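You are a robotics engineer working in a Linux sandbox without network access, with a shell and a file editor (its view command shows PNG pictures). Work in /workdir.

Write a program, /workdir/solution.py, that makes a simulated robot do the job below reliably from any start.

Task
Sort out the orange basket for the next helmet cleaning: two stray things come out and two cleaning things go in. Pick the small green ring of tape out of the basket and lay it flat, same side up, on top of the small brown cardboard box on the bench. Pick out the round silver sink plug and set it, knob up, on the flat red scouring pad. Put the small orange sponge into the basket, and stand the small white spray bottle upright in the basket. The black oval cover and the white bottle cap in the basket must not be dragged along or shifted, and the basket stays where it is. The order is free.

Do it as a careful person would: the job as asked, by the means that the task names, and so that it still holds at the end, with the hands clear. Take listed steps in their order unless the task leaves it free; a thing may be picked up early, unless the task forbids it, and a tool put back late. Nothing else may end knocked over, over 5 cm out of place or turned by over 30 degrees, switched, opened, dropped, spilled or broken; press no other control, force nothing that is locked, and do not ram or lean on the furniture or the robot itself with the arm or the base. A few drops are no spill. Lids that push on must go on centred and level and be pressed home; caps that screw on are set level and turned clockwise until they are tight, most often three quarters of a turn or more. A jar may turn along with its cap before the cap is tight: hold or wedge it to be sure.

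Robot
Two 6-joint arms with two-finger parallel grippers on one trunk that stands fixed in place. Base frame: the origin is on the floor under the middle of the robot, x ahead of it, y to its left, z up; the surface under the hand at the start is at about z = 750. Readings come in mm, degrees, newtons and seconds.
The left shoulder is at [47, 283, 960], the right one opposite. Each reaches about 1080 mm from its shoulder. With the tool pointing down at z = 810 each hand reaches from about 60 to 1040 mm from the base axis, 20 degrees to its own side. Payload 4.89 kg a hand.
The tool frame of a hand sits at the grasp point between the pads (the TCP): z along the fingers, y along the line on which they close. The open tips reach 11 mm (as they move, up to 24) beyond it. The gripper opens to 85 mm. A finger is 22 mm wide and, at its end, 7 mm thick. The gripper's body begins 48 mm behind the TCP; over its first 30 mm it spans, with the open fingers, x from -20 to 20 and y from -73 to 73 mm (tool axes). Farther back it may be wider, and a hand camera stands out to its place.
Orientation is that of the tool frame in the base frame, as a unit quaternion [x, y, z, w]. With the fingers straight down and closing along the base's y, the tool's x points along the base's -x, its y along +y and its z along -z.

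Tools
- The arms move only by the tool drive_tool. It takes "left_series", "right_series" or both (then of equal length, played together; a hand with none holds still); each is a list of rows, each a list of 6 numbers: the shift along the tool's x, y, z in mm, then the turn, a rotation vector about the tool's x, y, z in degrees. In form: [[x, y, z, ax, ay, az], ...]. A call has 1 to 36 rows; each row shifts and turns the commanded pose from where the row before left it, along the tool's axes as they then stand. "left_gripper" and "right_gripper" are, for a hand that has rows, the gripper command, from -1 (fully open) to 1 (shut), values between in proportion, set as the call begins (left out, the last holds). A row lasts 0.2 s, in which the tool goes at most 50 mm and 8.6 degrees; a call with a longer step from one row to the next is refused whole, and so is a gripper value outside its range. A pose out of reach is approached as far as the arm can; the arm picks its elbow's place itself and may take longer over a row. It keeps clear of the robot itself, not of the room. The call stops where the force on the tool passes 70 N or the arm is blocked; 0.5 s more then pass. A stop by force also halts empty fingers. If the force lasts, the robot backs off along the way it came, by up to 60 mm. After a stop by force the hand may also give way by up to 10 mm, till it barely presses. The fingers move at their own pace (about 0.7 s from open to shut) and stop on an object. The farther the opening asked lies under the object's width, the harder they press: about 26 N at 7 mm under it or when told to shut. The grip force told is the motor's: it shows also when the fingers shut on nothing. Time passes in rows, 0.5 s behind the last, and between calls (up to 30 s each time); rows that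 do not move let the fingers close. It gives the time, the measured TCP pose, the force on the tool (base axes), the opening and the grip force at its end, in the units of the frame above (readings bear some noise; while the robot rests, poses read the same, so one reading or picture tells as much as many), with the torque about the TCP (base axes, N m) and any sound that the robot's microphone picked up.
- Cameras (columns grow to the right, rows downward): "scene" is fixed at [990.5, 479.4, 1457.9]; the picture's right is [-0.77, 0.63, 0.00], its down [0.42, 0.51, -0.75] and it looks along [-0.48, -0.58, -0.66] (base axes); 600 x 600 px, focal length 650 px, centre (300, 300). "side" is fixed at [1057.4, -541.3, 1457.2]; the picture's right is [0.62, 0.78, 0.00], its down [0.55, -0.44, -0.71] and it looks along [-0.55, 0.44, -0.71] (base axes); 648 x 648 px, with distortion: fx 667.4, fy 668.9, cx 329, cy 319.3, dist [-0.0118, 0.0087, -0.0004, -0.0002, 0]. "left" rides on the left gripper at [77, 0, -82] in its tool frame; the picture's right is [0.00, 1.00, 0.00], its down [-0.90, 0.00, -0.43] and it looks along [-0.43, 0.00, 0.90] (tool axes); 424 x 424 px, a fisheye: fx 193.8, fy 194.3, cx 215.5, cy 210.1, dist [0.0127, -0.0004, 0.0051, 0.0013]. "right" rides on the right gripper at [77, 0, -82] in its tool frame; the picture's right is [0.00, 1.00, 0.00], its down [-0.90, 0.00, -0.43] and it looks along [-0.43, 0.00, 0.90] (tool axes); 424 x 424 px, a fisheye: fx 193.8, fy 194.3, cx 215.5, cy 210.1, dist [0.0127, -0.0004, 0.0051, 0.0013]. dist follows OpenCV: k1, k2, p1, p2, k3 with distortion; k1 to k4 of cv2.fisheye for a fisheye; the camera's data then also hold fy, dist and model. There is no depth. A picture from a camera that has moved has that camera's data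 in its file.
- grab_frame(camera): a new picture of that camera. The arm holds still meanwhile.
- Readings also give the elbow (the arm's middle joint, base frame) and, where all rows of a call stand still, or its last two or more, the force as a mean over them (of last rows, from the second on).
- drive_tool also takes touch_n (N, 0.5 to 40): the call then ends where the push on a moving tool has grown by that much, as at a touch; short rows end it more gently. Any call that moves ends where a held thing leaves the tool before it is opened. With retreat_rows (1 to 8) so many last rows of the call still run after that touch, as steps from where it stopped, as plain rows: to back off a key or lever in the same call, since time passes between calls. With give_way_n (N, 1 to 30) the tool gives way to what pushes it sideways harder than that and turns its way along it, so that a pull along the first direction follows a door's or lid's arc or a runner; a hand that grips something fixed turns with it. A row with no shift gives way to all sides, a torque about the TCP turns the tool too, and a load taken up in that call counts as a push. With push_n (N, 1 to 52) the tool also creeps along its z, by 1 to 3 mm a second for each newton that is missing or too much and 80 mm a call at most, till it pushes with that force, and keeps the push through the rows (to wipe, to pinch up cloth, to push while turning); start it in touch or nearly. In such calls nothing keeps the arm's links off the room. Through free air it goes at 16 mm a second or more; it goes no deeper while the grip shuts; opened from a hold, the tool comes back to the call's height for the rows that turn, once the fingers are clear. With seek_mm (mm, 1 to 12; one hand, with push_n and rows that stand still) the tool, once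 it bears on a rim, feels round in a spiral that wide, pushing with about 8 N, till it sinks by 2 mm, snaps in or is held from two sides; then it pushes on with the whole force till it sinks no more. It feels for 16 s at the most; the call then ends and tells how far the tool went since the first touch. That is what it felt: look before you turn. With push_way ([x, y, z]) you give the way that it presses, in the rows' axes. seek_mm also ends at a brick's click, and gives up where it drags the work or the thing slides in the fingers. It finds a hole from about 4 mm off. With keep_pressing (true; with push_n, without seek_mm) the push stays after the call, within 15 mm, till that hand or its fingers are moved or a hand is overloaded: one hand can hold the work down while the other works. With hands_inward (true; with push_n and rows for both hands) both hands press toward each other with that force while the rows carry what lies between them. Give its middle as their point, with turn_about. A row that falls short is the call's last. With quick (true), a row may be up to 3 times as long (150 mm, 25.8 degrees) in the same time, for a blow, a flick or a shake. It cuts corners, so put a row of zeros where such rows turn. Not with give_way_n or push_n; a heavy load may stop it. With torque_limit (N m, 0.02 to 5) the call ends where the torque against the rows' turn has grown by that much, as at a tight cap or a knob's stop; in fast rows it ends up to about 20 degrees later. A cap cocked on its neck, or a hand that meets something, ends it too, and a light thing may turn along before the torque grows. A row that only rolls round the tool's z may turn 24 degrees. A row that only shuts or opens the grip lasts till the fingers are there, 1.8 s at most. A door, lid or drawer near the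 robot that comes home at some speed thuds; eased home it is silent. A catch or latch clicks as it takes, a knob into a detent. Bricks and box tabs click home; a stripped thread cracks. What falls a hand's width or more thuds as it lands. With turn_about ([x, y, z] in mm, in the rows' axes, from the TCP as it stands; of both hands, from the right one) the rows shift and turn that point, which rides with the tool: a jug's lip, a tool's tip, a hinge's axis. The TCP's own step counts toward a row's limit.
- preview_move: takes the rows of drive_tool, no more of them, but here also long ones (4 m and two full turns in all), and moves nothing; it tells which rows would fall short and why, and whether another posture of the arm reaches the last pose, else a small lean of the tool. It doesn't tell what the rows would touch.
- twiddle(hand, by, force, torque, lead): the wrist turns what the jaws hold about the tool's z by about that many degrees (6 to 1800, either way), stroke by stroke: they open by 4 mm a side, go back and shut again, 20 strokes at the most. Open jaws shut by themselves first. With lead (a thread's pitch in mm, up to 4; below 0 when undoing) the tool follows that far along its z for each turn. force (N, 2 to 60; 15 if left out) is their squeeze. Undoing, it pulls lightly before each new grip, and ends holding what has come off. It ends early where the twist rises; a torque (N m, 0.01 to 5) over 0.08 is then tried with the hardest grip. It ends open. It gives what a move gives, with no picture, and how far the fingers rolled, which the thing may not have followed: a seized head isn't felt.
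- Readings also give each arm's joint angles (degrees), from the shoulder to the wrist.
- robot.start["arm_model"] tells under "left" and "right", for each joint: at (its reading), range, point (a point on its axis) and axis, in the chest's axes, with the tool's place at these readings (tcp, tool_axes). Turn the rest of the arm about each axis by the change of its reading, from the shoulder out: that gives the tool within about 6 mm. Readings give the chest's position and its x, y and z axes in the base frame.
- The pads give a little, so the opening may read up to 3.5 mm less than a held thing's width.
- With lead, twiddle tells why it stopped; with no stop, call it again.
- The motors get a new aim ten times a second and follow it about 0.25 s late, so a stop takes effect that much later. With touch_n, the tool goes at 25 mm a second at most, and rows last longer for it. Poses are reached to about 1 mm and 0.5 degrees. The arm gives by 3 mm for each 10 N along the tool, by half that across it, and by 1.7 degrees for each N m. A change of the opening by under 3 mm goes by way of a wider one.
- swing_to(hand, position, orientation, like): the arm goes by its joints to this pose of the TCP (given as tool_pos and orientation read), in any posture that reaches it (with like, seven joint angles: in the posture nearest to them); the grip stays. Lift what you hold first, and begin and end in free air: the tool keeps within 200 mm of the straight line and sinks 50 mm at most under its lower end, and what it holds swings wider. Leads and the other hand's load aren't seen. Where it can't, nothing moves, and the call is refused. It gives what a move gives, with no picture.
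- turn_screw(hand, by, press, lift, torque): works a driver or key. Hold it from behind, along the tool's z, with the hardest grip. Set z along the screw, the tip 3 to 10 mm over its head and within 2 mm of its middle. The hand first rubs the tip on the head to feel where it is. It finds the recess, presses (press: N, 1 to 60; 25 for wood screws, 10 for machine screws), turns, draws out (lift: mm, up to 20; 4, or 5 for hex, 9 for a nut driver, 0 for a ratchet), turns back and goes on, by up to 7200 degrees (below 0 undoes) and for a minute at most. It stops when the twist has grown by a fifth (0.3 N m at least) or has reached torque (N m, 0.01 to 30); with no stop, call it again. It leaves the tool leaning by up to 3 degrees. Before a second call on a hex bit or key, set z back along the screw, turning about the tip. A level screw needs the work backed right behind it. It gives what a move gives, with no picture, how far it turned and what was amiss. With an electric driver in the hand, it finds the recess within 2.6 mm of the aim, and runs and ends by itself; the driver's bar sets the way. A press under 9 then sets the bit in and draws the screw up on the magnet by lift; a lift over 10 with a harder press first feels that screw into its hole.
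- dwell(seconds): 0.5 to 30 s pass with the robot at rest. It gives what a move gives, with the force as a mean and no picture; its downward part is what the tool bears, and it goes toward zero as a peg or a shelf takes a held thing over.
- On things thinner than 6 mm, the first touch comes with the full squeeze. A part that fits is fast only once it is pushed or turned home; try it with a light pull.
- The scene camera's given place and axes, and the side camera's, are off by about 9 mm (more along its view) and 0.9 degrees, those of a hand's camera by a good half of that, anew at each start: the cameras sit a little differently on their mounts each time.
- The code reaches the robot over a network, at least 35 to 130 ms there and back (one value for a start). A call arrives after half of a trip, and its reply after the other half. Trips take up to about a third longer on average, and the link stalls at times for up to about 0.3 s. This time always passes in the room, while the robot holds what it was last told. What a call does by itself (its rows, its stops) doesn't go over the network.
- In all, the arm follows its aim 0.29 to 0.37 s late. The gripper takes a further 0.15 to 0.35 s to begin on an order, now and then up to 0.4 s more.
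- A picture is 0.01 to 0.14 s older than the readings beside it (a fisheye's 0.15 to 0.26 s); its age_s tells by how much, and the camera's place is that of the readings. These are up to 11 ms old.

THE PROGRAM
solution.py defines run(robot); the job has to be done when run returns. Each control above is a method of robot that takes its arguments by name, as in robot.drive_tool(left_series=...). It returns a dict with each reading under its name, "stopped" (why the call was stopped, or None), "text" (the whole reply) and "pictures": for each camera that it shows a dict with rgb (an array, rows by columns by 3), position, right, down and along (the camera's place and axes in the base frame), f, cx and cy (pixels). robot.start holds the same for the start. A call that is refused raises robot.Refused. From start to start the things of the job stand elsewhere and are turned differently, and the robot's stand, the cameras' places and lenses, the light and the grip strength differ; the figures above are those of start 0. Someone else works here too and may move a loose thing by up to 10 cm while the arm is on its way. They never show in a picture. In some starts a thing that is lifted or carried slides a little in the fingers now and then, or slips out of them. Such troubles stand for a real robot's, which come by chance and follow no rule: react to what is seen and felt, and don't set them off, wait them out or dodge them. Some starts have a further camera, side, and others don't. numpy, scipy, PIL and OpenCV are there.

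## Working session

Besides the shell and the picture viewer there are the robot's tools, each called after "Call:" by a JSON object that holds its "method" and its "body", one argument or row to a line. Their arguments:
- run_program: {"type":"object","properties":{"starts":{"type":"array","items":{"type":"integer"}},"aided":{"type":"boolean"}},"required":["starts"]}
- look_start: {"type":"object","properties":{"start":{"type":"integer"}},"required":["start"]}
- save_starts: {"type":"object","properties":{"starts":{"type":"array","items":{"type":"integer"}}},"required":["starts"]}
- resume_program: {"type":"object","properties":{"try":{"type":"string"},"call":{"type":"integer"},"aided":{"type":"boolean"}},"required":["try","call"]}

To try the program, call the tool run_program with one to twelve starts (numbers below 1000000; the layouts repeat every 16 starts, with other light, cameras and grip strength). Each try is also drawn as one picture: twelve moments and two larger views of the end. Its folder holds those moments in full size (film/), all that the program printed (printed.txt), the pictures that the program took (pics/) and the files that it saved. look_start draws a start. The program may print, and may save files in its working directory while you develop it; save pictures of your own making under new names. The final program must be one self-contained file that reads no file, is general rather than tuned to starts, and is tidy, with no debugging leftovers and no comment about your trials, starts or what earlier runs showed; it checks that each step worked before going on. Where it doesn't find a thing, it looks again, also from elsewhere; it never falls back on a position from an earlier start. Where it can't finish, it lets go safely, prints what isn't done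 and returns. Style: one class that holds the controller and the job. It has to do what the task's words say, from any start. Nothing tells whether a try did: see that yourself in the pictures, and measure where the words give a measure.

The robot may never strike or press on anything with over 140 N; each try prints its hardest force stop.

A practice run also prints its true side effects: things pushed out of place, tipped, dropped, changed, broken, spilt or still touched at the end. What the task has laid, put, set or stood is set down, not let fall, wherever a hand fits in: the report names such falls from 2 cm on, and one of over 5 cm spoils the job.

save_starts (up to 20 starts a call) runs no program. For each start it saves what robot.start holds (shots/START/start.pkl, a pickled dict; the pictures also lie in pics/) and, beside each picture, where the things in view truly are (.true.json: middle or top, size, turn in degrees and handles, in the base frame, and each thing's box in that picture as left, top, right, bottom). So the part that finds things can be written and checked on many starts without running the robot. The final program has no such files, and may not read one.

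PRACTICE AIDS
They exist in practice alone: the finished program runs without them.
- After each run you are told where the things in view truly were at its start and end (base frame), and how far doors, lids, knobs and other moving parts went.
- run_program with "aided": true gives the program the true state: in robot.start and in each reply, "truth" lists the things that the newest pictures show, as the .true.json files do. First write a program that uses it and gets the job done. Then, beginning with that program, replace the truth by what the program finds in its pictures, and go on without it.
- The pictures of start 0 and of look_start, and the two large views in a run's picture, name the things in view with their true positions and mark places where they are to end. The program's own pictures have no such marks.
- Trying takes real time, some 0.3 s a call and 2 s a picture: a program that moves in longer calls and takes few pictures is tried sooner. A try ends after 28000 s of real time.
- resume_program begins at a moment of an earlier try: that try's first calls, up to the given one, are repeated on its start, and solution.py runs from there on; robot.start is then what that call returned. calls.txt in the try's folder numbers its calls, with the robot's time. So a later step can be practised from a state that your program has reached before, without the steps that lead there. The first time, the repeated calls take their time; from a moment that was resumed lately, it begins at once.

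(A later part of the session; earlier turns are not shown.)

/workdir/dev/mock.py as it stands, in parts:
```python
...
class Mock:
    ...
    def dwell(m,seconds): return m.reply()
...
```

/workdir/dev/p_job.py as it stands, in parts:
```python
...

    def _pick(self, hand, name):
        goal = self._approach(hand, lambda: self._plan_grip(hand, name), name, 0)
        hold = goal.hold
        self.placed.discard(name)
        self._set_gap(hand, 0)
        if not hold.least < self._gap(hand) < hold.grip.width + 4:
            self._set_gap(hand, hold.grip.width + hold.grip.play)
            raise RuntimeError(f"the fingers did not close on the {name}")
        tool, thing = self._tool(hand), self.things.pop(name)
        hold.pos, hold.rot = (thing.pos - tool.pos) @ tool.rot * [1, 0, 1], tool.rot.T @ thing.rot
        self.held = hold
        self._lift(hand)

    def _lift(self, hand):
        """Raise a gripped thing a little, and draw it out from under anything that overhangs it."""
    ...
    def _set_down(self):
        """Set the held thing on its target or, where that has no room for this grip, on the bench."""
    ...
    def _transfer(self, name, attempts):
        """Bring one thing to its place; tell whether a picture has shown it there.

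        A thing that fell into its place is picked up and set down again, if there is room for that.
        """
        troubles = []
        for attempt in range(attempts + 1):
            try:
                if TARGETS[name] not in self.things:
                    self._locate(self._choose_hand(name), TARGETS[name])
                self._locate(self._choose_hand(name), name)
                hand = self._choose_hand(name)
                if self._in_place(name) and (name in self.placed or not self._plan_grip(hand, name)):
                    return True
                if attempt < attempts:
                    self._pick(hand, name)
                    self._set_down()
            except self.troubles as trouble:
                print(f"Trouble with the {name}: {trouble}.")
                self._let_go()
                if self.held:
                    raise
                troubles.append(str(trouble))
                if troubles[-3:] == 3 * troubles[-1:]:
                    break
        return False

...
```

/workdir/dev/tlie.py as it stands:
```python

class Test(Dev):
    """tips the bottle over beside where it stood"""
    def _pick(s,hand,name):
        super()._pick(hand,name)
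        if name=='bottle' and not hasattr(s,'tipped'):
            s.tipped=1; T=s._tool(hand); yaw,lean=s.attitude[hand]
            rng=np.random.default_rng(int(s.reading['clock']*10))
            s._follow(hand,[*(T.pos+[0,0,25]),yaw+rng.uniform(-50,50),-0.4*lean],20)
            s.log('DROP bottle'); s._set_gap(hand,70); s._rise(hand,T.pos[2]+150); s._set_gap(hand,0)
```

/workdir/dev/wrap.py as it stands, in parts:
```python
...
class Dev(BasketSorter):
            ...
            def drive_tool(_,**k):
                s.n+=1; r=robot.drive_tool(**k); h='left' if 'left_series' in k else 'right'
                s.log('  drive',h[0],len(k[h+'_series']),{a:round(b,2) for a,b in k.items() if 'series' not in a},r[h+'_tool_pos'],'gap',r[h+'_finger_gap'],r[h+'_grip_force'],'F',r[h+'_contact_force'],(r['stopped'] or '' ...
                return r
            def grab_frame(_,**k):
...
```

Call:
{"method": "resume_program", "body": {
  "try": "016_start306",
  "call": 108
}}

```text
start 306: the program ran to its end; ended at 257 s after 9 calls; force stops 0; side effects: spray is still touched; picture: runs/017_start306/film.png
truly, at the start (base frame, mm): insulating tape middle [551.0, 101.0, 763.0], turned -180.0 degrees; pivot kit box middle [531.0, -197.0, 770.0], turned 61.0 degrees; plug middle [436.0, 92.0, 767.0], turned -180.0 degrees; scouring pad middle [471.0, -418.0, 754.0], turned -128.0 degrees; orange applicator sponge middle [470.0, 250.0, 762.0]; basket top [521.0, 101.0, 754.0], turned -90.0 degrees; small white spray bottle middle [585.0, 263.0, 816.0], turned -180.0 degrees; spare pivot cover middle [619.0, 101.0, 758.0], turned -89.0 degrees; yellow oil bottle cap middle [495.0, 86.0, 763.0], turned -180.0 degrees; spray button middle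 [585.0, 263.0, 894.0], slid to -0.0 (shut 0.0, open 5.0); orange basket middle [521.0, 101.0, 815.0], turned -90.0 degrees; yellow polishing cloth middle [849.0, -217.0, 754.0], its own corners [[768.0, -175.0, 753.0], [797.0, -179.0, 753.0], [928.0, -214.0, 757.0], [905.0, -163.0, 758.0]], 59% lying open; grey helmet visor middle [788.0, 293.0, 860.0], turned to -0.0 degrees (shut 0.0, open 75.0); paper cup middle [814.0, -77.0, 778.0], turned -90.0 degrees; grey helmet middle [788.0, 378.0, 879.0], turned 0.0 degrees; white helmet visor middle [946.0, -86.0, 850.0], turned to -0.0 degrees (shut 0.0, open 75.0)
truly, at the end (base frame, mm): insulating tape middle [530.0, -198.0, 799.0], turned 115.0 degrees; pivot kit box middle [531.0, -197.0, 770.0], turned 61.0 degrees; plug middle [470.0, -419.0, 772.0], turned 84.0 degrees; scouring pad middle [471.0, -418.0, 754.0], turned -128.0 degrees; orange applicator sponge middle [536.0, 102.0, 766.0]; basket top [521.0, 101.0, 754.0], turned -90.0 degrees; small white spray bottle middle [583.0, 264.0, 852.0], turned 178.0 degrees; spare pivot cover middle [619.0, 101.0, 758.0], turned -89.0 degrees; yellow oil bottle cap middle [495.0, 86.0, 763.0], turned -180.0 degrees; spray button middle [585.0, 265.0, 930.0], slid to -0.0 (shut 0.0, open 5.0); orange basket middle [521.0, 101.0, 815.0], turned -90.0 degrees; grey helmet visor middle [788.0, 293.0, 860.0], turned to -0.0 degrees (shut 0.0, open 75.0); grey helmet middle [788.0, 378.0, 879.0], turned 0.0 degrees; chin strap ring middle [851.0, 245.0, 755.0], turned -90.0 degrees; tissue scrap middle [924.0, 139.0, 754.0], its own corners [[912.0, 146.0, 752.0], [914.0, 129.0, 752.0], [936.0, 132.0, 753.0], [933.0, 147.0, 752.0]], 100% lying open; red helmet chin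 strap middle [979.0, 331.0, 761.0]
truly, parts that move: spray button slides from 0 (shut) to 5 (open) mm: -0 at the start, -0 to -0 on the way, -0 at the end; grey helmet visor turns from 0 (shut) to 75 (open) degrees: -0 at the start, -0 to -0 on the way, -0 at the end; white helmet visor turns from 0 (shut) to 75 (open) degrees: -0 at the start, -0 to -0 on the way, -0 at the end; red helmet visor turns from 0 (shut) to 75 (open) degrees: 39.6 at the start, 39.6 to 39.6 on the way, 39.6 at the end
before 243.4 [584. 269. 832.] gap 59.7 grip 0.0 F [-0.1, 0.0, 0.9] M [0.03, 0.01, 0.04] None
shut 245.7 [584. 269. 832.] gap 36.5 grip 25.0 F [0.0, 0.0, 1.2] M [-0.01, 0.02, -0.01] None
up 247.6 [584. 269. 844.] gap 36.5 grip 24.7 F [-0.6, -0.6, -1.5] M [0.03, 0.0, -0.01] None
up 249.5 [584. 269. 856.] gap 36.5 grip 25.1 F [0.1, 0.6, -1.8] M [-0.01, 0.02, -0.01] None
up 251.4 [584. 269. 869.] gap 36.4 grip 24.6 F [-0.6, 0.4, -1.2] M [0.02, -0.02, 0.0] None
up 253.3 [584. 269. 880.] gap 36.4 grip 24.9 F [0.2, 0.8, -1.7] M [0.04, -0.01, 0.0] None
up 255.2 [584. 269. 892.] gap 36.4 grip 25.1 F [-0.3, 0.2, -1.7] M [0.01, 0.01, 0.01] None
up 257.1 [584. 269. 904.] gap 36.4 grip 24.6 F [-0.3, 0.7, -1.0] M [0.01, 0.0, -0.04] None
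```

```bash
cd /workdir && cat > solution.py <<'E'
import numpy as np
from scipy.spatial.transform import Rotation
def show(robot, tag, r):
    t = robot.grab_frame(camera="left")["truth"]
    b = [x for x in (t if isinstance(t, list) else t.values()) if "small white spray" in str(x)]
    m = b[0].get("middle") if b else None
    print(tag, r["clock"], r["left_tool_pos"][2], "gap", r["left_finger_gap"], "Fz", r["left_contact_force"][2], m, m and round(r["left_tool_pos"][2]-m[2],1))
def run(robot):
    r = robot.drive_tool(left_series=np.zeros((3,6)).tolist()); show(robot, "before", r)
    r = robot.drive_tool(left_series=np.zeros((6,6)).tolist(), left_gripper=1); show(robot, "shut", r)
    R = Rotation.from_quat(r["left_orientation"]).as_matrix()
    for i in range(8):
        step = np.array([0,0,3.0]) @ R
        r = robot.drive_tool(left_series=[[*step,0,0,0]]*3+[[0]*6]*3); show(robot, "up", r)
        if r["stopped"]: print(r["stopped"])
    for i in range(3):
        r = robot.dwell(seconds=3); show(robot, "still", r)
E
```

```text
(no output)
```

Call:
{"method": "resume_program", "body": {
  "try": "016_start306",
  "call": 108,
  "aided": true
}}

```text
start 306: the program ran to its end; ended at 272 s after 26 calls; force stops 0; side effects: spray is still touched; picture: runs/018_start306/film.png
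truly, at the start (base frame, mm): insulating tape middle [551.0, 101.0, 763.0], turned -180.0 degrees; pivot kit box middle [531.0, -197.0, 770.0], turned 61.0 degrees; plug middle [436.0, 92.0, 767.0], turned -180.0 degrees; scouring pad middle [471.0, -418.0, 754.0], turned -128.0 degrees; orange applicator sponge middle [470.0, 250.0, 762.0]; basket top [521.0, 101.0, 754.0], turned -90.0 degrees; small white spray bottle middle [585.0, 263.0, 816.0], turned -180.0 degrees; spare pivot cover middle [619.0, 101.0, 758.0], turned -89.0 degrees; yellow oil bottle cap middle [495.0, 86.0, 763.0], turned -180.0 degrees; spray button middle [585.0, 263.0, 894.0], slid to -0.0 (shut 0.0, open 5.0); orange basket middle [521.0, 101.0, 815.0], turned -90.0 degrees; yellow polishing cloth middle [849.0, -217.0, 754.0], its own corners [[768.0, -175.0, 753.0], [797.0, -179.0, 753.0], [928.0, -214.0, 757.0], [905.0, -163.0, 758.0]], 59% lying open; grey helmet visor middle [788.0, 293.0, 860.0], turned to -0.0 degrees (shut 0.0, open 75.0); paper cup middle [814.0, -77.0, 778.0], turned -90.0 degrees; grey helmet middle [788.0, 378.0, 879.0], turned 0.0 degrees; white helmet visor middle [946.0, -86.0, 850.0], turned to -0.0 degrees (shut 0.0, open 75.0)
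truly, at the end (base frame, mm): insulating tape middle [530.0, -198.0, 799.0], turned 115.0 degrees; pivot kit box middle [531.0, -197.0, 770.0], turned 61.0 degrees; plug middle [470.0, -419.0, 772.0], turned 84.0 degrees; scouring pad middle [471.0, -418.0, 754.0], turned -128.0 degrees; orange applicator sponge middle [536.0, 102.0, 766.0]; basket top [521.0, 101.0, 754.0], turned -90.0 degrees; small white spray bottle middle [584.0, 262.0, 888.0], turned 180.0 degrees; spare pivot cover middle [619.0, 101.0, 758.0], turned -89.0 degrees; yellow oil bottle cap middle [495.0, 86.0, 763.0], turned -180.0 degrees; spray button middle [584.0, 262.0, 965.0], slid to -0.0 (shut 0.0, open 5.0); orange basket middle [521.0, 101.0, 815.0], turned -90.0 degrees; grey helmet visor middle [788.0, 293.0, 860.0], turned to -0.0 degrees (shut 0.0, open 75.0); grey helmet middle [788.0, 378.0, 879.0], turned 0.0 degrees; chin strap ring middle [851.0, 245.0, 755.0], turned -90.0 degrees; tissue scrap middle [924.0, 139.0, 754.0], its own corners [[912.0, 146.0, 752.0], [914.0, 129.0, 752.0], [936.0, 132.0, 753.0], [933.0, 147.0, 752.0]], 100% lying open; red helmet chin strap middle [979.0, 331.0, 761.0]
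truly, parts that move: spray button slides from 0 (shut) to 5 (open) mm: -0 at the start, -0 to -0 on the way, -0 at the end; grey helmet visor turns from 0 (shut) to 75 (open) degrees: -0 at the start, -0 to -0 on the way, -0 at the end; white helmet visor turns from 0 (shut) to 75 (open) degrees: -0 at the start, -0 to -0 on the way, -0 at the end
before 243.4 832.2 gap 59.4 Fz -0.6 None None
shut 246.0 832.3 gap 36.9 Fz -0.4 None None
up 247.9 841.2 gap 36.9 Fz -1.2 None None
up 249.8 849.7 gap 36.9 Fz -1.8 None None
up 251.8 858.8 gap 36.9 Fz -1.2 None None
up 253.7 867.6 gap 36.9 Fz -1.3 None None
up 255.7 876.4 gap 36.9 Fz -1.1 None None
up 257.6 885.4 gap 36.9 Fz -1.0 None None
up 259.5 894.8 gap 36.9 Fz -0.7 None None
up 261.5 903.5 gap 36.9 Fz -1.5 None None
still 265.1 903.5 gap 36.9 Fz -1.1 None None
still 268.6 903.5 gap 36.9 Fz -1.5 None None
still 272.2 903.5 gap 36.9 Fz -0.9 None None
```

```bash
cd /workdir && python3 - <<'E'
p='dev/p_job.py'; s=open(p).read()
s=s.replace("""        self.held = hold
        self._lift(hand)
""","""        self.held = hold
""")
s=s.replace("""        A thing that fell into its place is picked up and set down again, if there is room for that.
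        \"\"\"
""","""        A thing that fell into its place is picked up and set down again, if there is room for that.
        The attempts end early when the same trouble prevents a grip three times running.
        \"\"\"
""")
s=s.replace("""                    self._pick(hand, name)
                    self._set_down()
""","""                    self._grip(hand, name)
                    troubles.clear()
                    self._lift(hand)
                    self._set_down()
""")
s=s.replace("def _pick(self, hand, name):","def _grip(self, hand, name):")
open(p,'w').write(s)
E
grep -n "_pick\|def _grip\|_grip(" dev/*.py | grep -v "^dev/final\|^dev/core" | head -20; cat dev/build.sh; cat dev/wrap.py | head -60
```

```text
dev/feas.py:27:    h=W._choose_hand(job); p=W._plan_grip(h,job)
dev/p_job.py:74:    def _plan_grip(self, hand, name):
dev/p_job.py:111:        plan = self._plan_grip(near, name)
dev/p_job.py:114:        other = self._plan_grip(far, name)
dev/p_job.py:154:    def _grip(self, hand, name):
dev/p_job.py:155:        goal = self._approach(hand, lambda: self._plan_grip(hand, name), name, 0)
dev/p_job.py:235:                if self._in_place(name) and (name in self.placed or not self._plan_grip(hand, name)):
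dev/p_job.py:238:                    self._grip(hand, name)
dev/t4.py:7:        p=c._plan_grip(h,'bottle'); print(run,h,p and (np.round(p.pos),np.round(p.attitude),round(p.merit,1),p.hold.grip.height,p.hold.slant))
dev/tlie.py:4:    def _pick(s,hand,name):
dev/tlie.py:5:        super()._pick(hand,name)
#!/bin/sh
cd /workdir/dev; cat p_head.py p_geom.py p_see.py p_move.py p_job.py > core.py
if [ "$1" = final ]; then cp core.py ../solution.py; else cat core.py wrap.py $1 > ../solution.py; fi
python3 -m py_compile ../solution.py; rm -rf ../__pycache__


# ---- development wrapper
import pickle as _pk, time as _time, traceback as _tb, copy as _cp
_NM={'insulating tape':'tape','plug':'plug','yellow oil bottle cap':'cap','spare pivot cover':'cover','pivot kit box':'box','scouring pad':'pad','orange applicator sponge':'sponge','small white spray bottle':'bottle','orange basket':'basket'}
_MID={'tape':9.5,'plug':13.5,'sponge':12,'bottle':66}
class Dev(BasketSorter):
    def __init__(s, robot):
        s.f=open('dev.txt','w'); s.views=[]; s.truth={}; s.n=0; s.now={}; s.raw=robot
        g=robot.grab_frame
        class R:
            start=robot.start; Refused=robot.Refused
            def drive_tool(_,**k):
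                s.n+=1; r=robot.drive_tool(**k); h='left' if 'left_series' in k else 'right'
                s.log('  drive',h[0],len(k[h+'_series']),{a:round(b,2) for a,b in k.items() if 'series' not in a},r[h+'_tool_pos'],'gap',r[h+'_finger_gap'],r[h+'_grip_force'],'F',r[h+'_contact_force'],(r['stopped'] or '')[:70],*[l for l in r['text'].split('\n') if 'sound' in l or 'heard' in l])
                return r
            def grab_frame(_,**k):
                s.n+=1; r=g(**k); s.now={_NM[t['name']]:t for t in r.get('truth',[]) if t['name'] in _NM}
                for n,t in s.now.items():
                    o=s.truth.get(n)
                    if s.held and s.held.name==n:
                        T=s._tool(s.held.hand); d=t['centre']-T.pos-T.rot@(s.held.pos+s.held.rot[:,2]*_MID.get(n,5))
                        if np.linalg.norm(d)>3 or (t.get('tilt') or 0)>2: s.log('TRUTH slid',n,np.round(d,1),'tilt',t.get('tilt'))
                        s.truth.pop(n,None); continue
                    if o and np.linalg.norm(np.subtract(o['centre'],t['centre']))>1.8: s.log('TRUTH moved',n,o['centre'],'->',t['centre'],'tilt',t.get('tilt'))
                    s.truth[n]=t
                return r
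        super().__init__(R())
    def log(s,*a): print(s.n,s.reading['clock'] if hasattr(s,'reading') else 0,*a,file=s.f,flush=True)
    def err(s,t):
        if t is None: return None
        return (np.round(t.pos,1).tolist(),round(s._heading(t.rot[:,0])),'tilt',round(s._tilt(t)),'err',np.round((t.pos+t.rot[:,2]*_MID.get(t.name,0))[:2]-s.truth[t.name]['centre'][:2],1).tolist() if t.name in s.truth else '')
    def _look(s,hand):
        v=super()._look(hand)
        s.views.append(dict(n=s.n,hand=hand,picture=v.picture,tool=s._tool(hand),gap=s._gap(hand),truth=s.now,things=_cp.deepcopy(s.things),held=_cp.deepcopy(s.held),mount=_cp.deepcopy(s.mount),grey=_cp.deepcopy(s.grey),helmet=s.helmet))
        s.log('look',len(s.views)-1,hand,np.round(v.picture['position'])); return v
    def _detect(s,name,views,*a,**k):
        t=super()._detect(name,views,*a,**k); s.log('detect',name,s.err(t),t and round(s._agreement(t,views),2)); return t
    def _refresh(s,v,needed=None):
        r=super()._refresh(v,needed)
        if r: s.log('CHANGED',needed)
        return r
    def _detect_helmet(s,v):
        h=super()._detect_helmet(v); s.log('helmet',h); return h
    def _calibrate(s,h,v): super()._calibrate(h,v); s.log('mount',h,np.round(s.mount[h],1))
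    def _approach(s,hand,plan,*a):
        def p():
            t0=_time.process_time(); g=plan()
            s.log('PLAN',hand,a[0],g and (np.round(g.pos,1).tolist(),np.round(g.attitude).tolist(),round(float(g.merit),1),getattr(g,'where',None) or (g.hold.grip.width,g.hold.slant)),round(_time.process_time()-t0,1)); return g
        return super()._approach(hand,p,*a)
    def _let_go(s): s.log('TROUBLE',repr(__import__('sys').exc_info()[1])); super()._let_go()
    def _transfer(s,*a):
        s.log('TRANSFER',a); r=super()._transfer(*a); s.log('DONE',a,r); return r
def run(robot):
    d=(globals().get('Test') or Dev)(robot)
    try: d.run()
    except Exception: print(_tb.format_exc()[-900:])
    _pk.dump(d.views,open('views.pkl','wb'))
```

```bash
cd /workdir && cat dev/p_geom.py dev/p_see.py
```

```text
    # ------------------------------------------------------------------ geometry

    @staticmethod
    def _turn(axis, degrees):
        return Rotation.from_rotvec(np.radians(degrees) * np.asarray(axis, float)).as_matrix()

    @staticmethod
    def _ramp(value, zero, one):
        return np.clip((value - zero) / (one - zero), 0.0, 1.0)

    @classmethod
    def _thing(cls, name, foot, yaw=0.0, tilt=0.0):
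        return Record(name=name, pos=np.array(foot, float), rot=cls._turn(UP, yaw) @ cls._turn((0, 1, 0), tilt))

    @staticmethod
    def _heading(direction):
        return np.degrees(np.arctan2(direction[1], direction[0]))

    @staticmethod
    def _tilt(thing):
        return np.degrees(np.arccos(np.clip(thing.rot[2, 2], -1, 1)))

    @staticmethod
    def _middle(thing):
        return thing.pos + thing.rot[:, 2] * SHAPES[thing.name][-1][4] / 2

    @staticmethod
    def _outside(points, half_length, half_width, radius):
        """Signed distance in the plane from a rounded rectangle about the origin."""
        x = np.abs(points[..., 0]) - half_length + radius
        y = np.abs(points[..., 1]) - half_width + radius
        return np.hypot(np.maximum(x, 0), np.maximum(y, 0)) + np.minimum(np.maximum(x, y), 0) - radius

    @staticmethod
    def _corners(block):
        """Points on the lower and upper rim of a rounded block."""
        half_length, half_width, radius, bottom, top, taper = (*block, 0)[:6]
        angle = np.radians(np.arange(5, 360, 10))
        x = radius * np.cos(angle) + np.sign(np.cos(angle)) * (half_length - radius)
        y = radius * np.sin(angle) + np.sign(np.sin(angle)) * (half_width - radius)
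        return np.vstack([np.c_[x - inset * np.sign(x), y - inset * np.sign(y), np.full_like(x, z)]
                          for z, inset in ((bottom, taper), (top, 0))])

    @staticmethod
    def _polyline(corners, spacing):
        """Evenly spaced points along a chain of corners."""
        corners = np.asarray(corners, float)
        along = np.r_[0, np.cumsum(np.linalg.norm(np.diff(corners, axis=0), axis=1))]
        stops = np.linspace(0, along[-1], int(along[-1] / spacing) + 2)
        return np.column_stack([np.interp(stops, along, column) for column in corners.T])

    @staticmethod
    def _tip(gap):
        """How far the finger tips reach beyond the TCP at this opening."""
        return np.sqrt(57.0 ** 2 - (gap / 2 - 5.8) ** 2) - 32.7

    @classmethod
    def _finger_parts(cls, gap):
        """Convex parts of the fingers and the palm, as corner points in the tool frame."""
        tip, pad = cls._tip(gap), gap / 2
        profiles = [
            (11, [(pad, tip), (pad + 7, tip), (pad + 14, tip - 7), (pad + 14, tip - 37), (pad, tip - 37)]),
            (20, [(pad, tip - 37), (pad + 27, tip - 43), (63 + 0.11 * gap, -58 - 0.15 * gap),
                  (63 + 0.06 * gap, -68 - 0.27 * gap), (0, -95), (0, -48)]),
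        ]
        return [np.array([[(x, side * y, z) for y, z in profile] for x in (-half, half)])
                for half, profile in profiles for side in (-1, 1)]

    @classmethod
    def _hand_points(cls, gap):
        """Points on the surface of the fingers, the gripper's body and its cameras, in the tool frame."""
        faces = [face for part in cls._finger_parts(gap) for face in (*part, part.mean(axis=0))]
        faces += [[(x, y, z) for x, z in profile] for profile, half in (
            ([(-27, -82), (-54, -82), (-54, -121), (-27, -121)], 17),
            ([(38, -118), (65, -92), (88, -81), (99, -104), (76, -116)], 14)) for y in (-half, 0, half)]
        ring = np.radians(np.arange(0, 360, 20))
        body = [np.c_[40 * np.cos(ring), 40 * np.sin(ring), np.full(len(ring), z)] for z in range(-98, -200, -16)]
        return np.vstack([cls._polyline([*face, face[0]], 10) for face in faces] + body)

    @classmethod
    def _orientation(cls, yaw, lean):
        """Tool axes with the fingers down, leant about their closing line, then turned about the vertical."""
        return cls._turn(UP, yaw) @ np.diag([-1.0, 1.0, -1.0]) @ cls._turn((0, 1, 0), lean)

    def _distance(self, thing, points):
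        """Signed distance of points from a thing."""
        local = (points - thing.pos) @ thing.rot
        z = local[..., 2]
        if thing.name == "basket":
            length, width = (np.interp(z, (BASKET_FLOOR[2], BASKET_MOUTH[2] - 8), (BASKET_FLOOR[i], BASKET_MOUTH[i]))
                             for i in (0, 1))
            rim = np.minimum(*(self._outside(local, *block[:3]) for block in SHAPES["basket"][:2]))
            slabs = [(np.maximum(rim, -self._outside(local, length, width, 10)), z - BASKET_MOUTH[2])]
        else:
            slabs = [(self._outside(local, *block[:3]), np.maximum(z - block[4], block[3] - z))
                     for block in SHAPES[thing.name]]
        return np.min([np.hypot(np.maximum(across, 0), np.maximum(upward, 0))
                       + np.minimum(np.maximum(across, upward), 0) for across, upward in slabs], axis=0)

    def _clearance(self, points, ignore=()):
        """Distance of points from the nearest known obstacle."""
        room = np.full(points.shape[:-1], 100.0)
        for thing in self.things.values():
            if thing.name not in ignore:
                size = max(SHAPES[thing.name][0][0], SHAPES[thing.name][-1][4] / 2)
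                near = np.all(np.abs(points - self._middle(thing)) < size + 100, axis=-1)
                room[near] = np.minimum(room[near], self._distance(thing, points[near]))
        if self.helmet is not None:
            offset = points - self.helmet
            offset[..., 2] = np.maximum(offset[..., 2], 0)
            room = np.minimum(room, np.linalg.norm(offset, axis=-1) - HELMET_RADIUS)
        return room

    def _support(self, name, xy):
        """Height of whatever a thing of this name would rest on at these places."""
        height = np.full(np.shape(xy)[:-1], BENCH_Z)
        if name in BASES:
            return height
        for base in BASES:
            if base in self.things:
                block = SHAPES[base][0]
                top = BASKET_FLOOR[2] if base == "basket" else block[4]
                inside = self._outside(self._local(base, xy), *block[:3]) < 0
                height = np.where(inside, BENCH_Z + top, height)
        return height

    def _unmoved(self, thing, within):
        """Whether a sighting of a thing agrees with where it is known to be."""
        known = self.things.get(thing.name)
        return known is not None and np.linalg.norm(self._middle(thing) - self._middle(known)) < within

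    def _over_basket_floor(self, point):
        return self._outside(self._local("basket", point), *BASKET_FLOOR[:2], 10) < 0

    def _local(self, name, points):
        """Places in the plane, seen from a known thing's own axes."""
        thing = self.things[name]
        return (np.asarray(points)[..., :2] - thing.pos[:2]) @ thing.rot[:2, :2]

    # ------------------------------------------------------------------ pictures

    def _develop(self, hand, picture):
        """Prepare a hand camera's picture: colour balance, brightness and the usable area."""
        rgb = picture["rgb"].astype(np.float32) / 255
        view = Record(hand=hand, picture=picture, tints={},
                      axes=np.column_stack([picture[k] for k in ("right", "down", "along")]))
        tool = self._tool(hand)
        parts = [np.vstack([self._polyline([*face, face[0]], 10) for face in part])
                 for part in self._finger_parts(self._gap(hand))]
        if self.held and self.held.hand == hand:
            parts.append(self._load_points())
        own = np.zeros(rgb.shape[:2], np.uint8)
        for part in parts:
            pixels = self._project(view, tool.pos + part @ tool.rot.T)
            cv2.fillConvexPoly(own, cv2.convexHull(pixels.round().astype(np.int32)), 1)
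        rows, columns = np.indices(own.shape)
        usable = np.hypot(columns - picture["cx"], rows - picture["cy"]) < 1.07 * picture["f"]
        usable &= cv2.dilate(own, np.ones((5, 5), np.uint8)) == 0
        view.usable = usable.astype(np.float32)
        if hand not in self.grey:
            high, low = rgb.max(axis=2), rgb.min(axis=2)
            greys = rgb[usable & (high > 0.1) & (high < 0.92) & (high - low < 0.28 * high)]
            level = greys.mean(axis=1, keepdims=True)
            self.grey[hand] = np.median(greys / level, axis=0) * np.percentile(level, 35)
        view.rgb = cv2.GaussianBlur(rgb / self.grey[hand], (0, 0), 0.7).astype(np.float32)
        return view

    def _tint(self, view, name):
        """For each pixel, how well its colour suits the named thing (0 to 1)."""
        if name not in view.tints:
            hue, saturation, value = cv2.split(cv2.cvtColor(view.rgb, cv2.COLOR_RGB2HSV))
            hue = (hue + 60) % 360 - 60
            ramp = self._ramp
            if name in COLOURS:
                (hue0, hue1), (low, high) = COLOURS[name]
                tint = (ramp(hue, hue0 - 2, hue0 + 2) * ramp(hue, hue1 + 2, hue1 - 2) * ramp(value, 0.3, 0.6)
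                        * ramp(saturation, low - 0.06, low + 0.06) * ramp(saturation, high + 0.06, high - 0.06))
            elif name == "cover":
                tint = ramp(saturation, 0.55, 0.35) * ramp(value, 1.8, 1.3)
            elif name == "cap":
                tint = ramp(saturation, 0.4, 0.25) * ramp(value, 1.4, 2.4)
            elif name == "plug":
                tint = (ramp(saturation, 0.8, 0.12) * (0.6 * ramp(value, 0.5, 0.9) + 0.4 * ramp(value, 1.1, 1.9))
                        * (1 - self._tint(view, "tape")))
            else:
                tint = ramp(saturation, 0.55, 0.35) * ramp(np.log(value + 1e-3), -0.1, 0.9)
            view.tints[name] = tint.astype(np.float32)
        return view.tints[name]

    def _camera(self, view):
        """Place and axes of a view's camera, corrected for how it sits on its mount."""
        error = self.mount[view.hand]
        return view.picture["position"] + view.axes @ error[:3], view.axes @ self._turn(error[3:], 1.0)

    def _project(self, view, points):
        picture = view.picture
        place, axes = self._camera(view)
        ray = (points - place) @ axes
        off_axis = np.hypot(ray[..., 0], ray[..., 1]) + 1e-9
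        angle = np.arctan2(off_axis, ray[..., 2])
        bend = np.polyval([*picture["dist"][::-1], 1.0], np.minimum(angle, 1.3) ** 2)
        scale = (angle * bend / off_axis)[..., None] * [picture["f"], picture["fy"]]
        return ray[..., :2] * scale + [picture["cx"], picture["cy"]]

    @staticmethod
    def _sample(image, pixels):
        """Image values at a two-dimensional array of pixel places."""
        return cv2.remap(image, pixels.astype(np.float32), None, cv2.INTER_LINEAR)

    def _behind_basket(self, view, points):
        """Which points a wall of the basket hides from this view."""
        if "basket" not in self.things:
            return np.zeros(points.shape[:-1], bool)
        place = self._camera(view)[0]
        rim = SHAPES["basket"][0][:3]
        share = np.clip((BENCH_Z + BASKET_MOUTH[2] - points[..., 2:]) / (place[2] - points[..., 2:]), 0, 1)
        start = self._local("basket", points)
        end = self._local("basket", points + share * (place - points))
        through_wall = self._outside(end, *BASKET_MOUTH[:2], 10) > 0
        past_rim = np.min([self._outside(start + part * (end - start), *rim) for part in (0.33, 0.66, 1)], axis=0) < 0
        return np.where(self._outside(start, *BASKET_MOUTH[:2], 10) < 0, through_wall, past_rim) & (share[..., 0] > 0)

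    def _hidden(self, view, points, name):
        """Which points of the named thing lie behind another known thing."""
        sight = self._camera(view)[0] - points
        sight /= np.linalg.norm(sight, axis=1, keepdims=True)
        rays = points[:, None] + np.arange(6.0, 200, 5)[:, None] * sight[:, None]
        hidden = np.zeros(len(points), bool)
        for other in self.things.values():
            if other.name == "basket" != name:
                hidden |= self._behind_basket(view, points)
            elif other.name != name and other.name in TARGETS:
                hidden |= self._distance(other, rays).min(axis=1) < 1.5
        return hidden

    # ------------------------------------------------------------------ finding things

    def _scan(self, name, sections, views, area, count):
        """The likeliest places and headings at which the views show these cross-sections (outline, height)."""
        first = sections[0][0]
        cell = 6.0 if name == "basket" else 3.0
        margin = first[0] + 15
        xs, ys = (np.arange(low - margin, high + margin, cell) for low, high in area)
        grid = np.stack(np.meshgrid(xs, ys, indexing="ij"), axis=-1)
        floor = self._support(name, grid)
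        yaws = [0] if first[0] == first[1] else range(0, 180, 12)
        span = np.arange(-int(margin / cell) - 6, int(margin / cell) + 7) * cell
        stencil = np.stack(np.meshgrid(span, span, indexing="ij"), axis=-1)
        depth = {"basket": 14, "tape": first[1] - TAPE_HOLE_RADIUS}.get(name, np.inf)
        scores = np.zeros((len(yaws), *floor.shape), np.float32)
        for outline, height in sections:
            points = np.dstack([grid, floor + height])
            seen, tint = np.zeros((2, *floor.shape), np.float32)
            for view in views:
                pixels = self._project(view, points)
                weight = self._sample(view.usable, pixels)
                if name != "basket":
                    weight[self._behind_basket(view, points)] = 0
                weight *= (400 / np.linalg.norm(points - view.picture["position"], axis=-1)) ** 2
                seen += weight
                tint += weight * self._sample(self._tint(view, name), pixels)
            known = (seen > 0.02).astype(np.float32)
            tint = known * tint / np.maximum(seen, 0.02)
            for score, yaw in zip(scores, yaws):
                distance = self._outside(stencil @ self._turn(UP, yaw)[:2, :2], *outline[:3])
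                for sign, band in ((1, (distance < 0) & (distance > -depth)), (-1, (distance > 2) & (distance < 14))):
                    kernel = (band / band.sum()).astype(np.float32)
                    cover = np.maximum(cv2.filter2D(known, -1, kernel), 0.5)
                    score += sign * cv2.filter2D(tint, -1, kernel) / cover / len(sections)
        best = scores.max(axis=0)
        for axis, (low, high) in enumerate(area):
            best[(grid[..., axis] < low) | (grid[..., axis] > high)] = 0
        found = []
        while len(found) < count and best.max() > 0.12:
            at = np.unravel_index(best.argmax(), best.shape)
            found.append((np.array([*grid[at], floor[at]]), yaws[scores[(slice(None), *at)].argmax()]))
            best[np.linalg.norm(grid - grid[at], axis=-1) < 30] = 0
        return found

    def _candidates(self, name, views, area):
        """Rough poses of a thing, the likeliest first: upright, then fallen over."""
        blocks = SHAPES[name]
        sections = [(blocks[0], blocks[0][4])]
        if name == "bottle":
            sections = [(blocks[0], 35), (blocks[0], 90), (blocks[1], 120), (blocks[2], 148)]
        for place, yaw in self._scan(name, sections, views, area, 4):
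            yield self._thing(name, place, yaw)
        if name == "bottle":
            radius, half = blocks[0][0], 55
            for place, yaw in self._scan(name, [((half, radius, 8), 22)], views, area, 2):
                for tilt in (90, -90, 55, -55):
                    thing = self._thing(name, place + radius * abs(np.sin(np.radians(tilt))) * UP, yaw, tilt)
                    thing.pos[:2] -= half * thing.rot[:2, 2]
                    yield thing

    def _outline(self, thing, view):
        """Points on a thing's silhouette (in its own axes) and the outward normals in the picture."""
        eye = (self._camera(view)[0] - thing.pos) @ thing.rot
        blocks = [self._corners(block) for block in SHAPES[thing.name]]
        ahead = np.vstack(blocks).mean(axis=0) - eye
        facing = Rotation.align_vectors([ahead], [UP])[0].as_matrix()

        def flatten(points):
            ray = (points - eye) @ facing
            return (1000 * ray[:, :2] / ray[:, 2:]).astype(np.float32)

        loops = [block[cv2.convexHull(flatten(block), returnPoints=False)[:, 0]] for block in blocks]
        spacing = max(2.5, SHAPES[thing.name][0][0] / 18)
        points, normals = [], []
        for loop in loops:
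            line = self._polyline(np.vstack([loop, loop[:1]]), spacing)[:-1]
            pixels = self._project(view, thing.pos + line @ thing.rot.T)
            normal = (np.roll(pixels, -1, axis=0) - np.roll(pixels, 1, axis=0)) @ [[0, -1], [1, 0]]
            normal *= np.sign(np.sum(normal * (pixels - pixels.mean(axis=0))))
            free = np.ones(len(line), bool)
            for other in loops:
                if other is not loop:
                    polygon = flatten(other)
                    free &= [cv2.pointPolygonTest(polygon, tuple(map(float, p)), False) < 0 for p in flatten(line)]
            points.append(line[free])
            normals.append(normal[free] / (np.linalg.norm(normal[free], axis=1, keepdims=True) + 1e-9))
        return np.vstack(points), np.vstack(normals)

    def _edges(self, thing, view, reach=None):
        """Match the silhouette to edges of the thing's colour within so many pixels (more, if it is close)."""
        # The plug mirrors its surroundings: its outline is soft, and its brightness edges lie elsewhere.
        mirror = thing.name == "plug"
        reach = reach or (4 if mirror else 2.5)
        points, normals = self._outline(thing, view)
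        world = thing.pos + points @ thing.rot.T
        pixels = self._project(view, world)
        zoom = max(1.0, 220 / np.linalg.norm(self._middle(thing) - view.picture["position"]))
        offsets = np.arange(-reach, reach + 0.1, 0.25)

        def profile(image, outward):
            return self._sample(image, pixels[:, None] + zoom * (offsets + outward)[:, None] * normals[:, None])

        visible = profile(view.usable, 0)[:, np.abs(offsets) <= 3].min(axis=1) > 0.99
        visible &= ~self._hidden(view, world, thing.name)
        tint = self._tint(view, thing.name)
        step = np.minimum(profile(tint, -1.25), profile(tint, -3)) - profile(tint, 1.25)
        slope = step if mirror else np.linalg.norm(profile(view.rgb, -1) - profile(view.rgb, 1), axis=2)
        rough = (step * np.exp(-0.3 * (offsets / reach) ** 2)).argmax(axis=1)
        slope = slope * (np.abs(offsets - offsets[rough, None]) <= 1.5)
        weight = np.maximum(slope - 0.75 * slope.max(axis=1, keepdims=True), 0) + 1e-9
        shift = weight @ offsets / weight.sum(axis=1)
        good = visible & (step[np.arange(len(step)), rough] > 0.2)
        pixels = pixels + zoom * shift[:, None] * normals
        return Record(thing=thing, view=view, points=points[good], normals=normals[good], pixels=pixels[good],
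                      close=np.sum(np.abs(shift[good]) < 0.64 * reach), visible=visible.sum(), total=len(points))

    def _fit(self, things, views, reaches=(7, 4, 2.5), mount_of=None, tumble=False):
        """Slide and turn things on their supports until their silhouettes lie on the edges.

        With tumble they may also tilt and rise. With mount_of, the way that this hand's camera
        sits on its mount is solved for as well.
        """
        freedoms = np.eye(6) if tumble else np.eye(6)[[0, 1, 5]]
        for reach in reaches:
            matches = [self._edges(thing, view, reach) for thing in things for view in views]
            before = [(thing.pos, thing.rot) for thing in things]

            def misfit(change):
                for thing, (pos, rot), step in zip(things, before, change[6:].reshape(len(things), -1) @ freedoms):
                    thing.pos, thing.rot = pos + step[:3], self._turn(step[3:], 1.0) @ rot
                if mount_of:
                    self.mount[mount_of] = change[:6].copy()
                errors = [np.sum((self._project(m.view, m.thing.pos + m.points @ m.thing.rot.T) - m.pixels)
                                 * m.normals, axis=1) for m in matches]
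                return np.concatenate([*errors, change[:6] * [0.1, 0.1, 0.1, 1, 1, 1], 0.05 * change[6:]])

            start = np.r_[self.mount[mount_of] if mount_of else np.zeros(6), np.zeros(len(freedoms) * len(things))]
            misfit(least_squares(misfit, start, loss="cauchy", f_scale=reach / 4, max_nfev=15).x)

    def _agreement(self, thing, views):
        """Share of the visible silhouette that lies on an edge; little counts for less."""
        matches = [self._edges(thing, view) for view in views]
        visible = sum(match.visible for match in matches)
        return sum(match.close for match in matches) / max(visible, 0.5 * matches[0].total)

    def _rating(self, thing, views):
        """Agreement, lessened for a fallen thing, and for one without colour where the views show another."""
        agreement = self._agreement(thing, views)
        if self._tilt(thing) > 20:
            return agreement - 0.1
        if thing.name in COLOURS:
            return agreement
        for name, other in self.things.items():
            apart = np.linalg.norm((self._middle(other) - self._middle(thing))[:2])
            overlaps = apart < 0.7 * (SHAPES[name][0][1] + SHAPES[thing.name][0][1])
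            if overlaps and name not in (thing.name, *BASES) and self._agreement(other, views) > 0.65:
                return agreement - 0.3
        return agreement

    def _detect(self, name, views, near=None, radius=130, least=0.5):
        """Find a thing in these views, near a place or anywhere on the bench; None if it is not there."""
        area = BENCH_AREA if near is None else [(c - radius, c + radius) for c in near[:2]]
        rated = []
        for thing in self._candidates(name, views, area):
            self._fit([thing], views)
            rating = self._rating(thing, views)
            if rating > 0.85:
                return thing
            rated.append((rating, thing))
        if name in TUMBLERS:
            for _, resting in sorted(rated, key=lambda entry: -entry[0])[:4]:
                thing = Record(**vars(resting))
                self._fit([thing], views, (10, 7, 4, 2.5), tumble=True)
                rise = thing.pos[2] - self._support(name, thing.pos[:2])
                if -5 < rise < 50 and self._tilt(thing) < 110:
                    rated.append((self._rating(thing, views) - 0.15, thing))
        rating, thing = max(rated, key=lambda entry: entry[0], default=(0, None))
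        return thing if rating > least else None

    def _detect_helmet(self, views):
        """Middle of the dark helmet's shell: the ball that is darker inside its outline than outside."""
        grid = np.stack(np.meshgrid(*(np.arange(low, high, 8.0) for low, high in BENCH_AREA)), axis=-1).reshape(-1, 2)
        centres = np.c_[grid, np.full(len(grid), HELMET_CENTRE_Z)][:, None]
        angle = np.radians(np.arange(0, 360, 7.5))[:, None]
        total, count = np.zeros((2, len(grid)))
        for view in views:
            sight = self._camera(view)[0] - centres
            distance = np.linalg.norm(sight, axis=-1, keepdims=True)
            sight /= distance
            across = np.cross(sight, [1.0, 0.0, 0.0])
            across /= np.linalg.norm(across, axis=-1, keepdims=True)
            rise = np.minimum(HELMET_RADIUS / distance, 0.95)
            outward = rise * sight + np.sqrt(1 - rise ** 2) * (across * np.cos(angle)
                                                               + np.cross(sight, across) * np.sin(angle))
            rings = [self._project(view, centres + outward * (HELMET_RADIUS + step)) for step in (-22, -10, 10, 22)]
            levels = [self._sample(np.log(view.rgb.max(axis=2) + 0.05), ring) for ring in rings]
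            inner, outer = np.mean(levels[:2], axis=0), np.mean(levels[2:], axis=0)
            seen = self._sample(view.usable, rings[0]) * self._sample(view.usable, rings[-1]) * (outward[..., 2] > -0.3)
            seen *= ~self._behind_basket(view, centres + outward * HELMET_RADIUS)
            total += np.sum(seen * np.clip(outer - inner, -0.4, 0.4 * (inner < 0.15)), axis=1)
            count += seen.sum(axis=1)
        score = total / (count + 20)
        return centres[score.argmax(), 0] if score.max() > 0.08 else None
```

```bash
cd /workdir && sed -i 's/_pick(/_grip(/g' dev/tlie.py && sh dev/build.sh && (cd dev && timeout 500 python3 mock.py 2 2>&1 | tail -8); sh dev/build.sh final && cp solution.py dev/final_c.py && diff dev/final_b.py solution.py; awk 'length>120' solution.py | wc -l
```

```text
2 {'tape': True, 'plug': True, 'sponge': True, 'bottle': True} minroom [ 0.6 25. ] calls 90 t 18
979c979
<     def _pick(self, hand, name):
---
>     def _grip(self, hand, name):
990d989
<         self._lift(hand)
1051a1051
>         The attempts end early when the same trouble prevents a grip three times running.
1063c1063,1065
<                     self._pick(hand, name)
---
>                     self._grip(hand, name)
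>                     troubles.clear()
>                     self._lift(hand)
0
```

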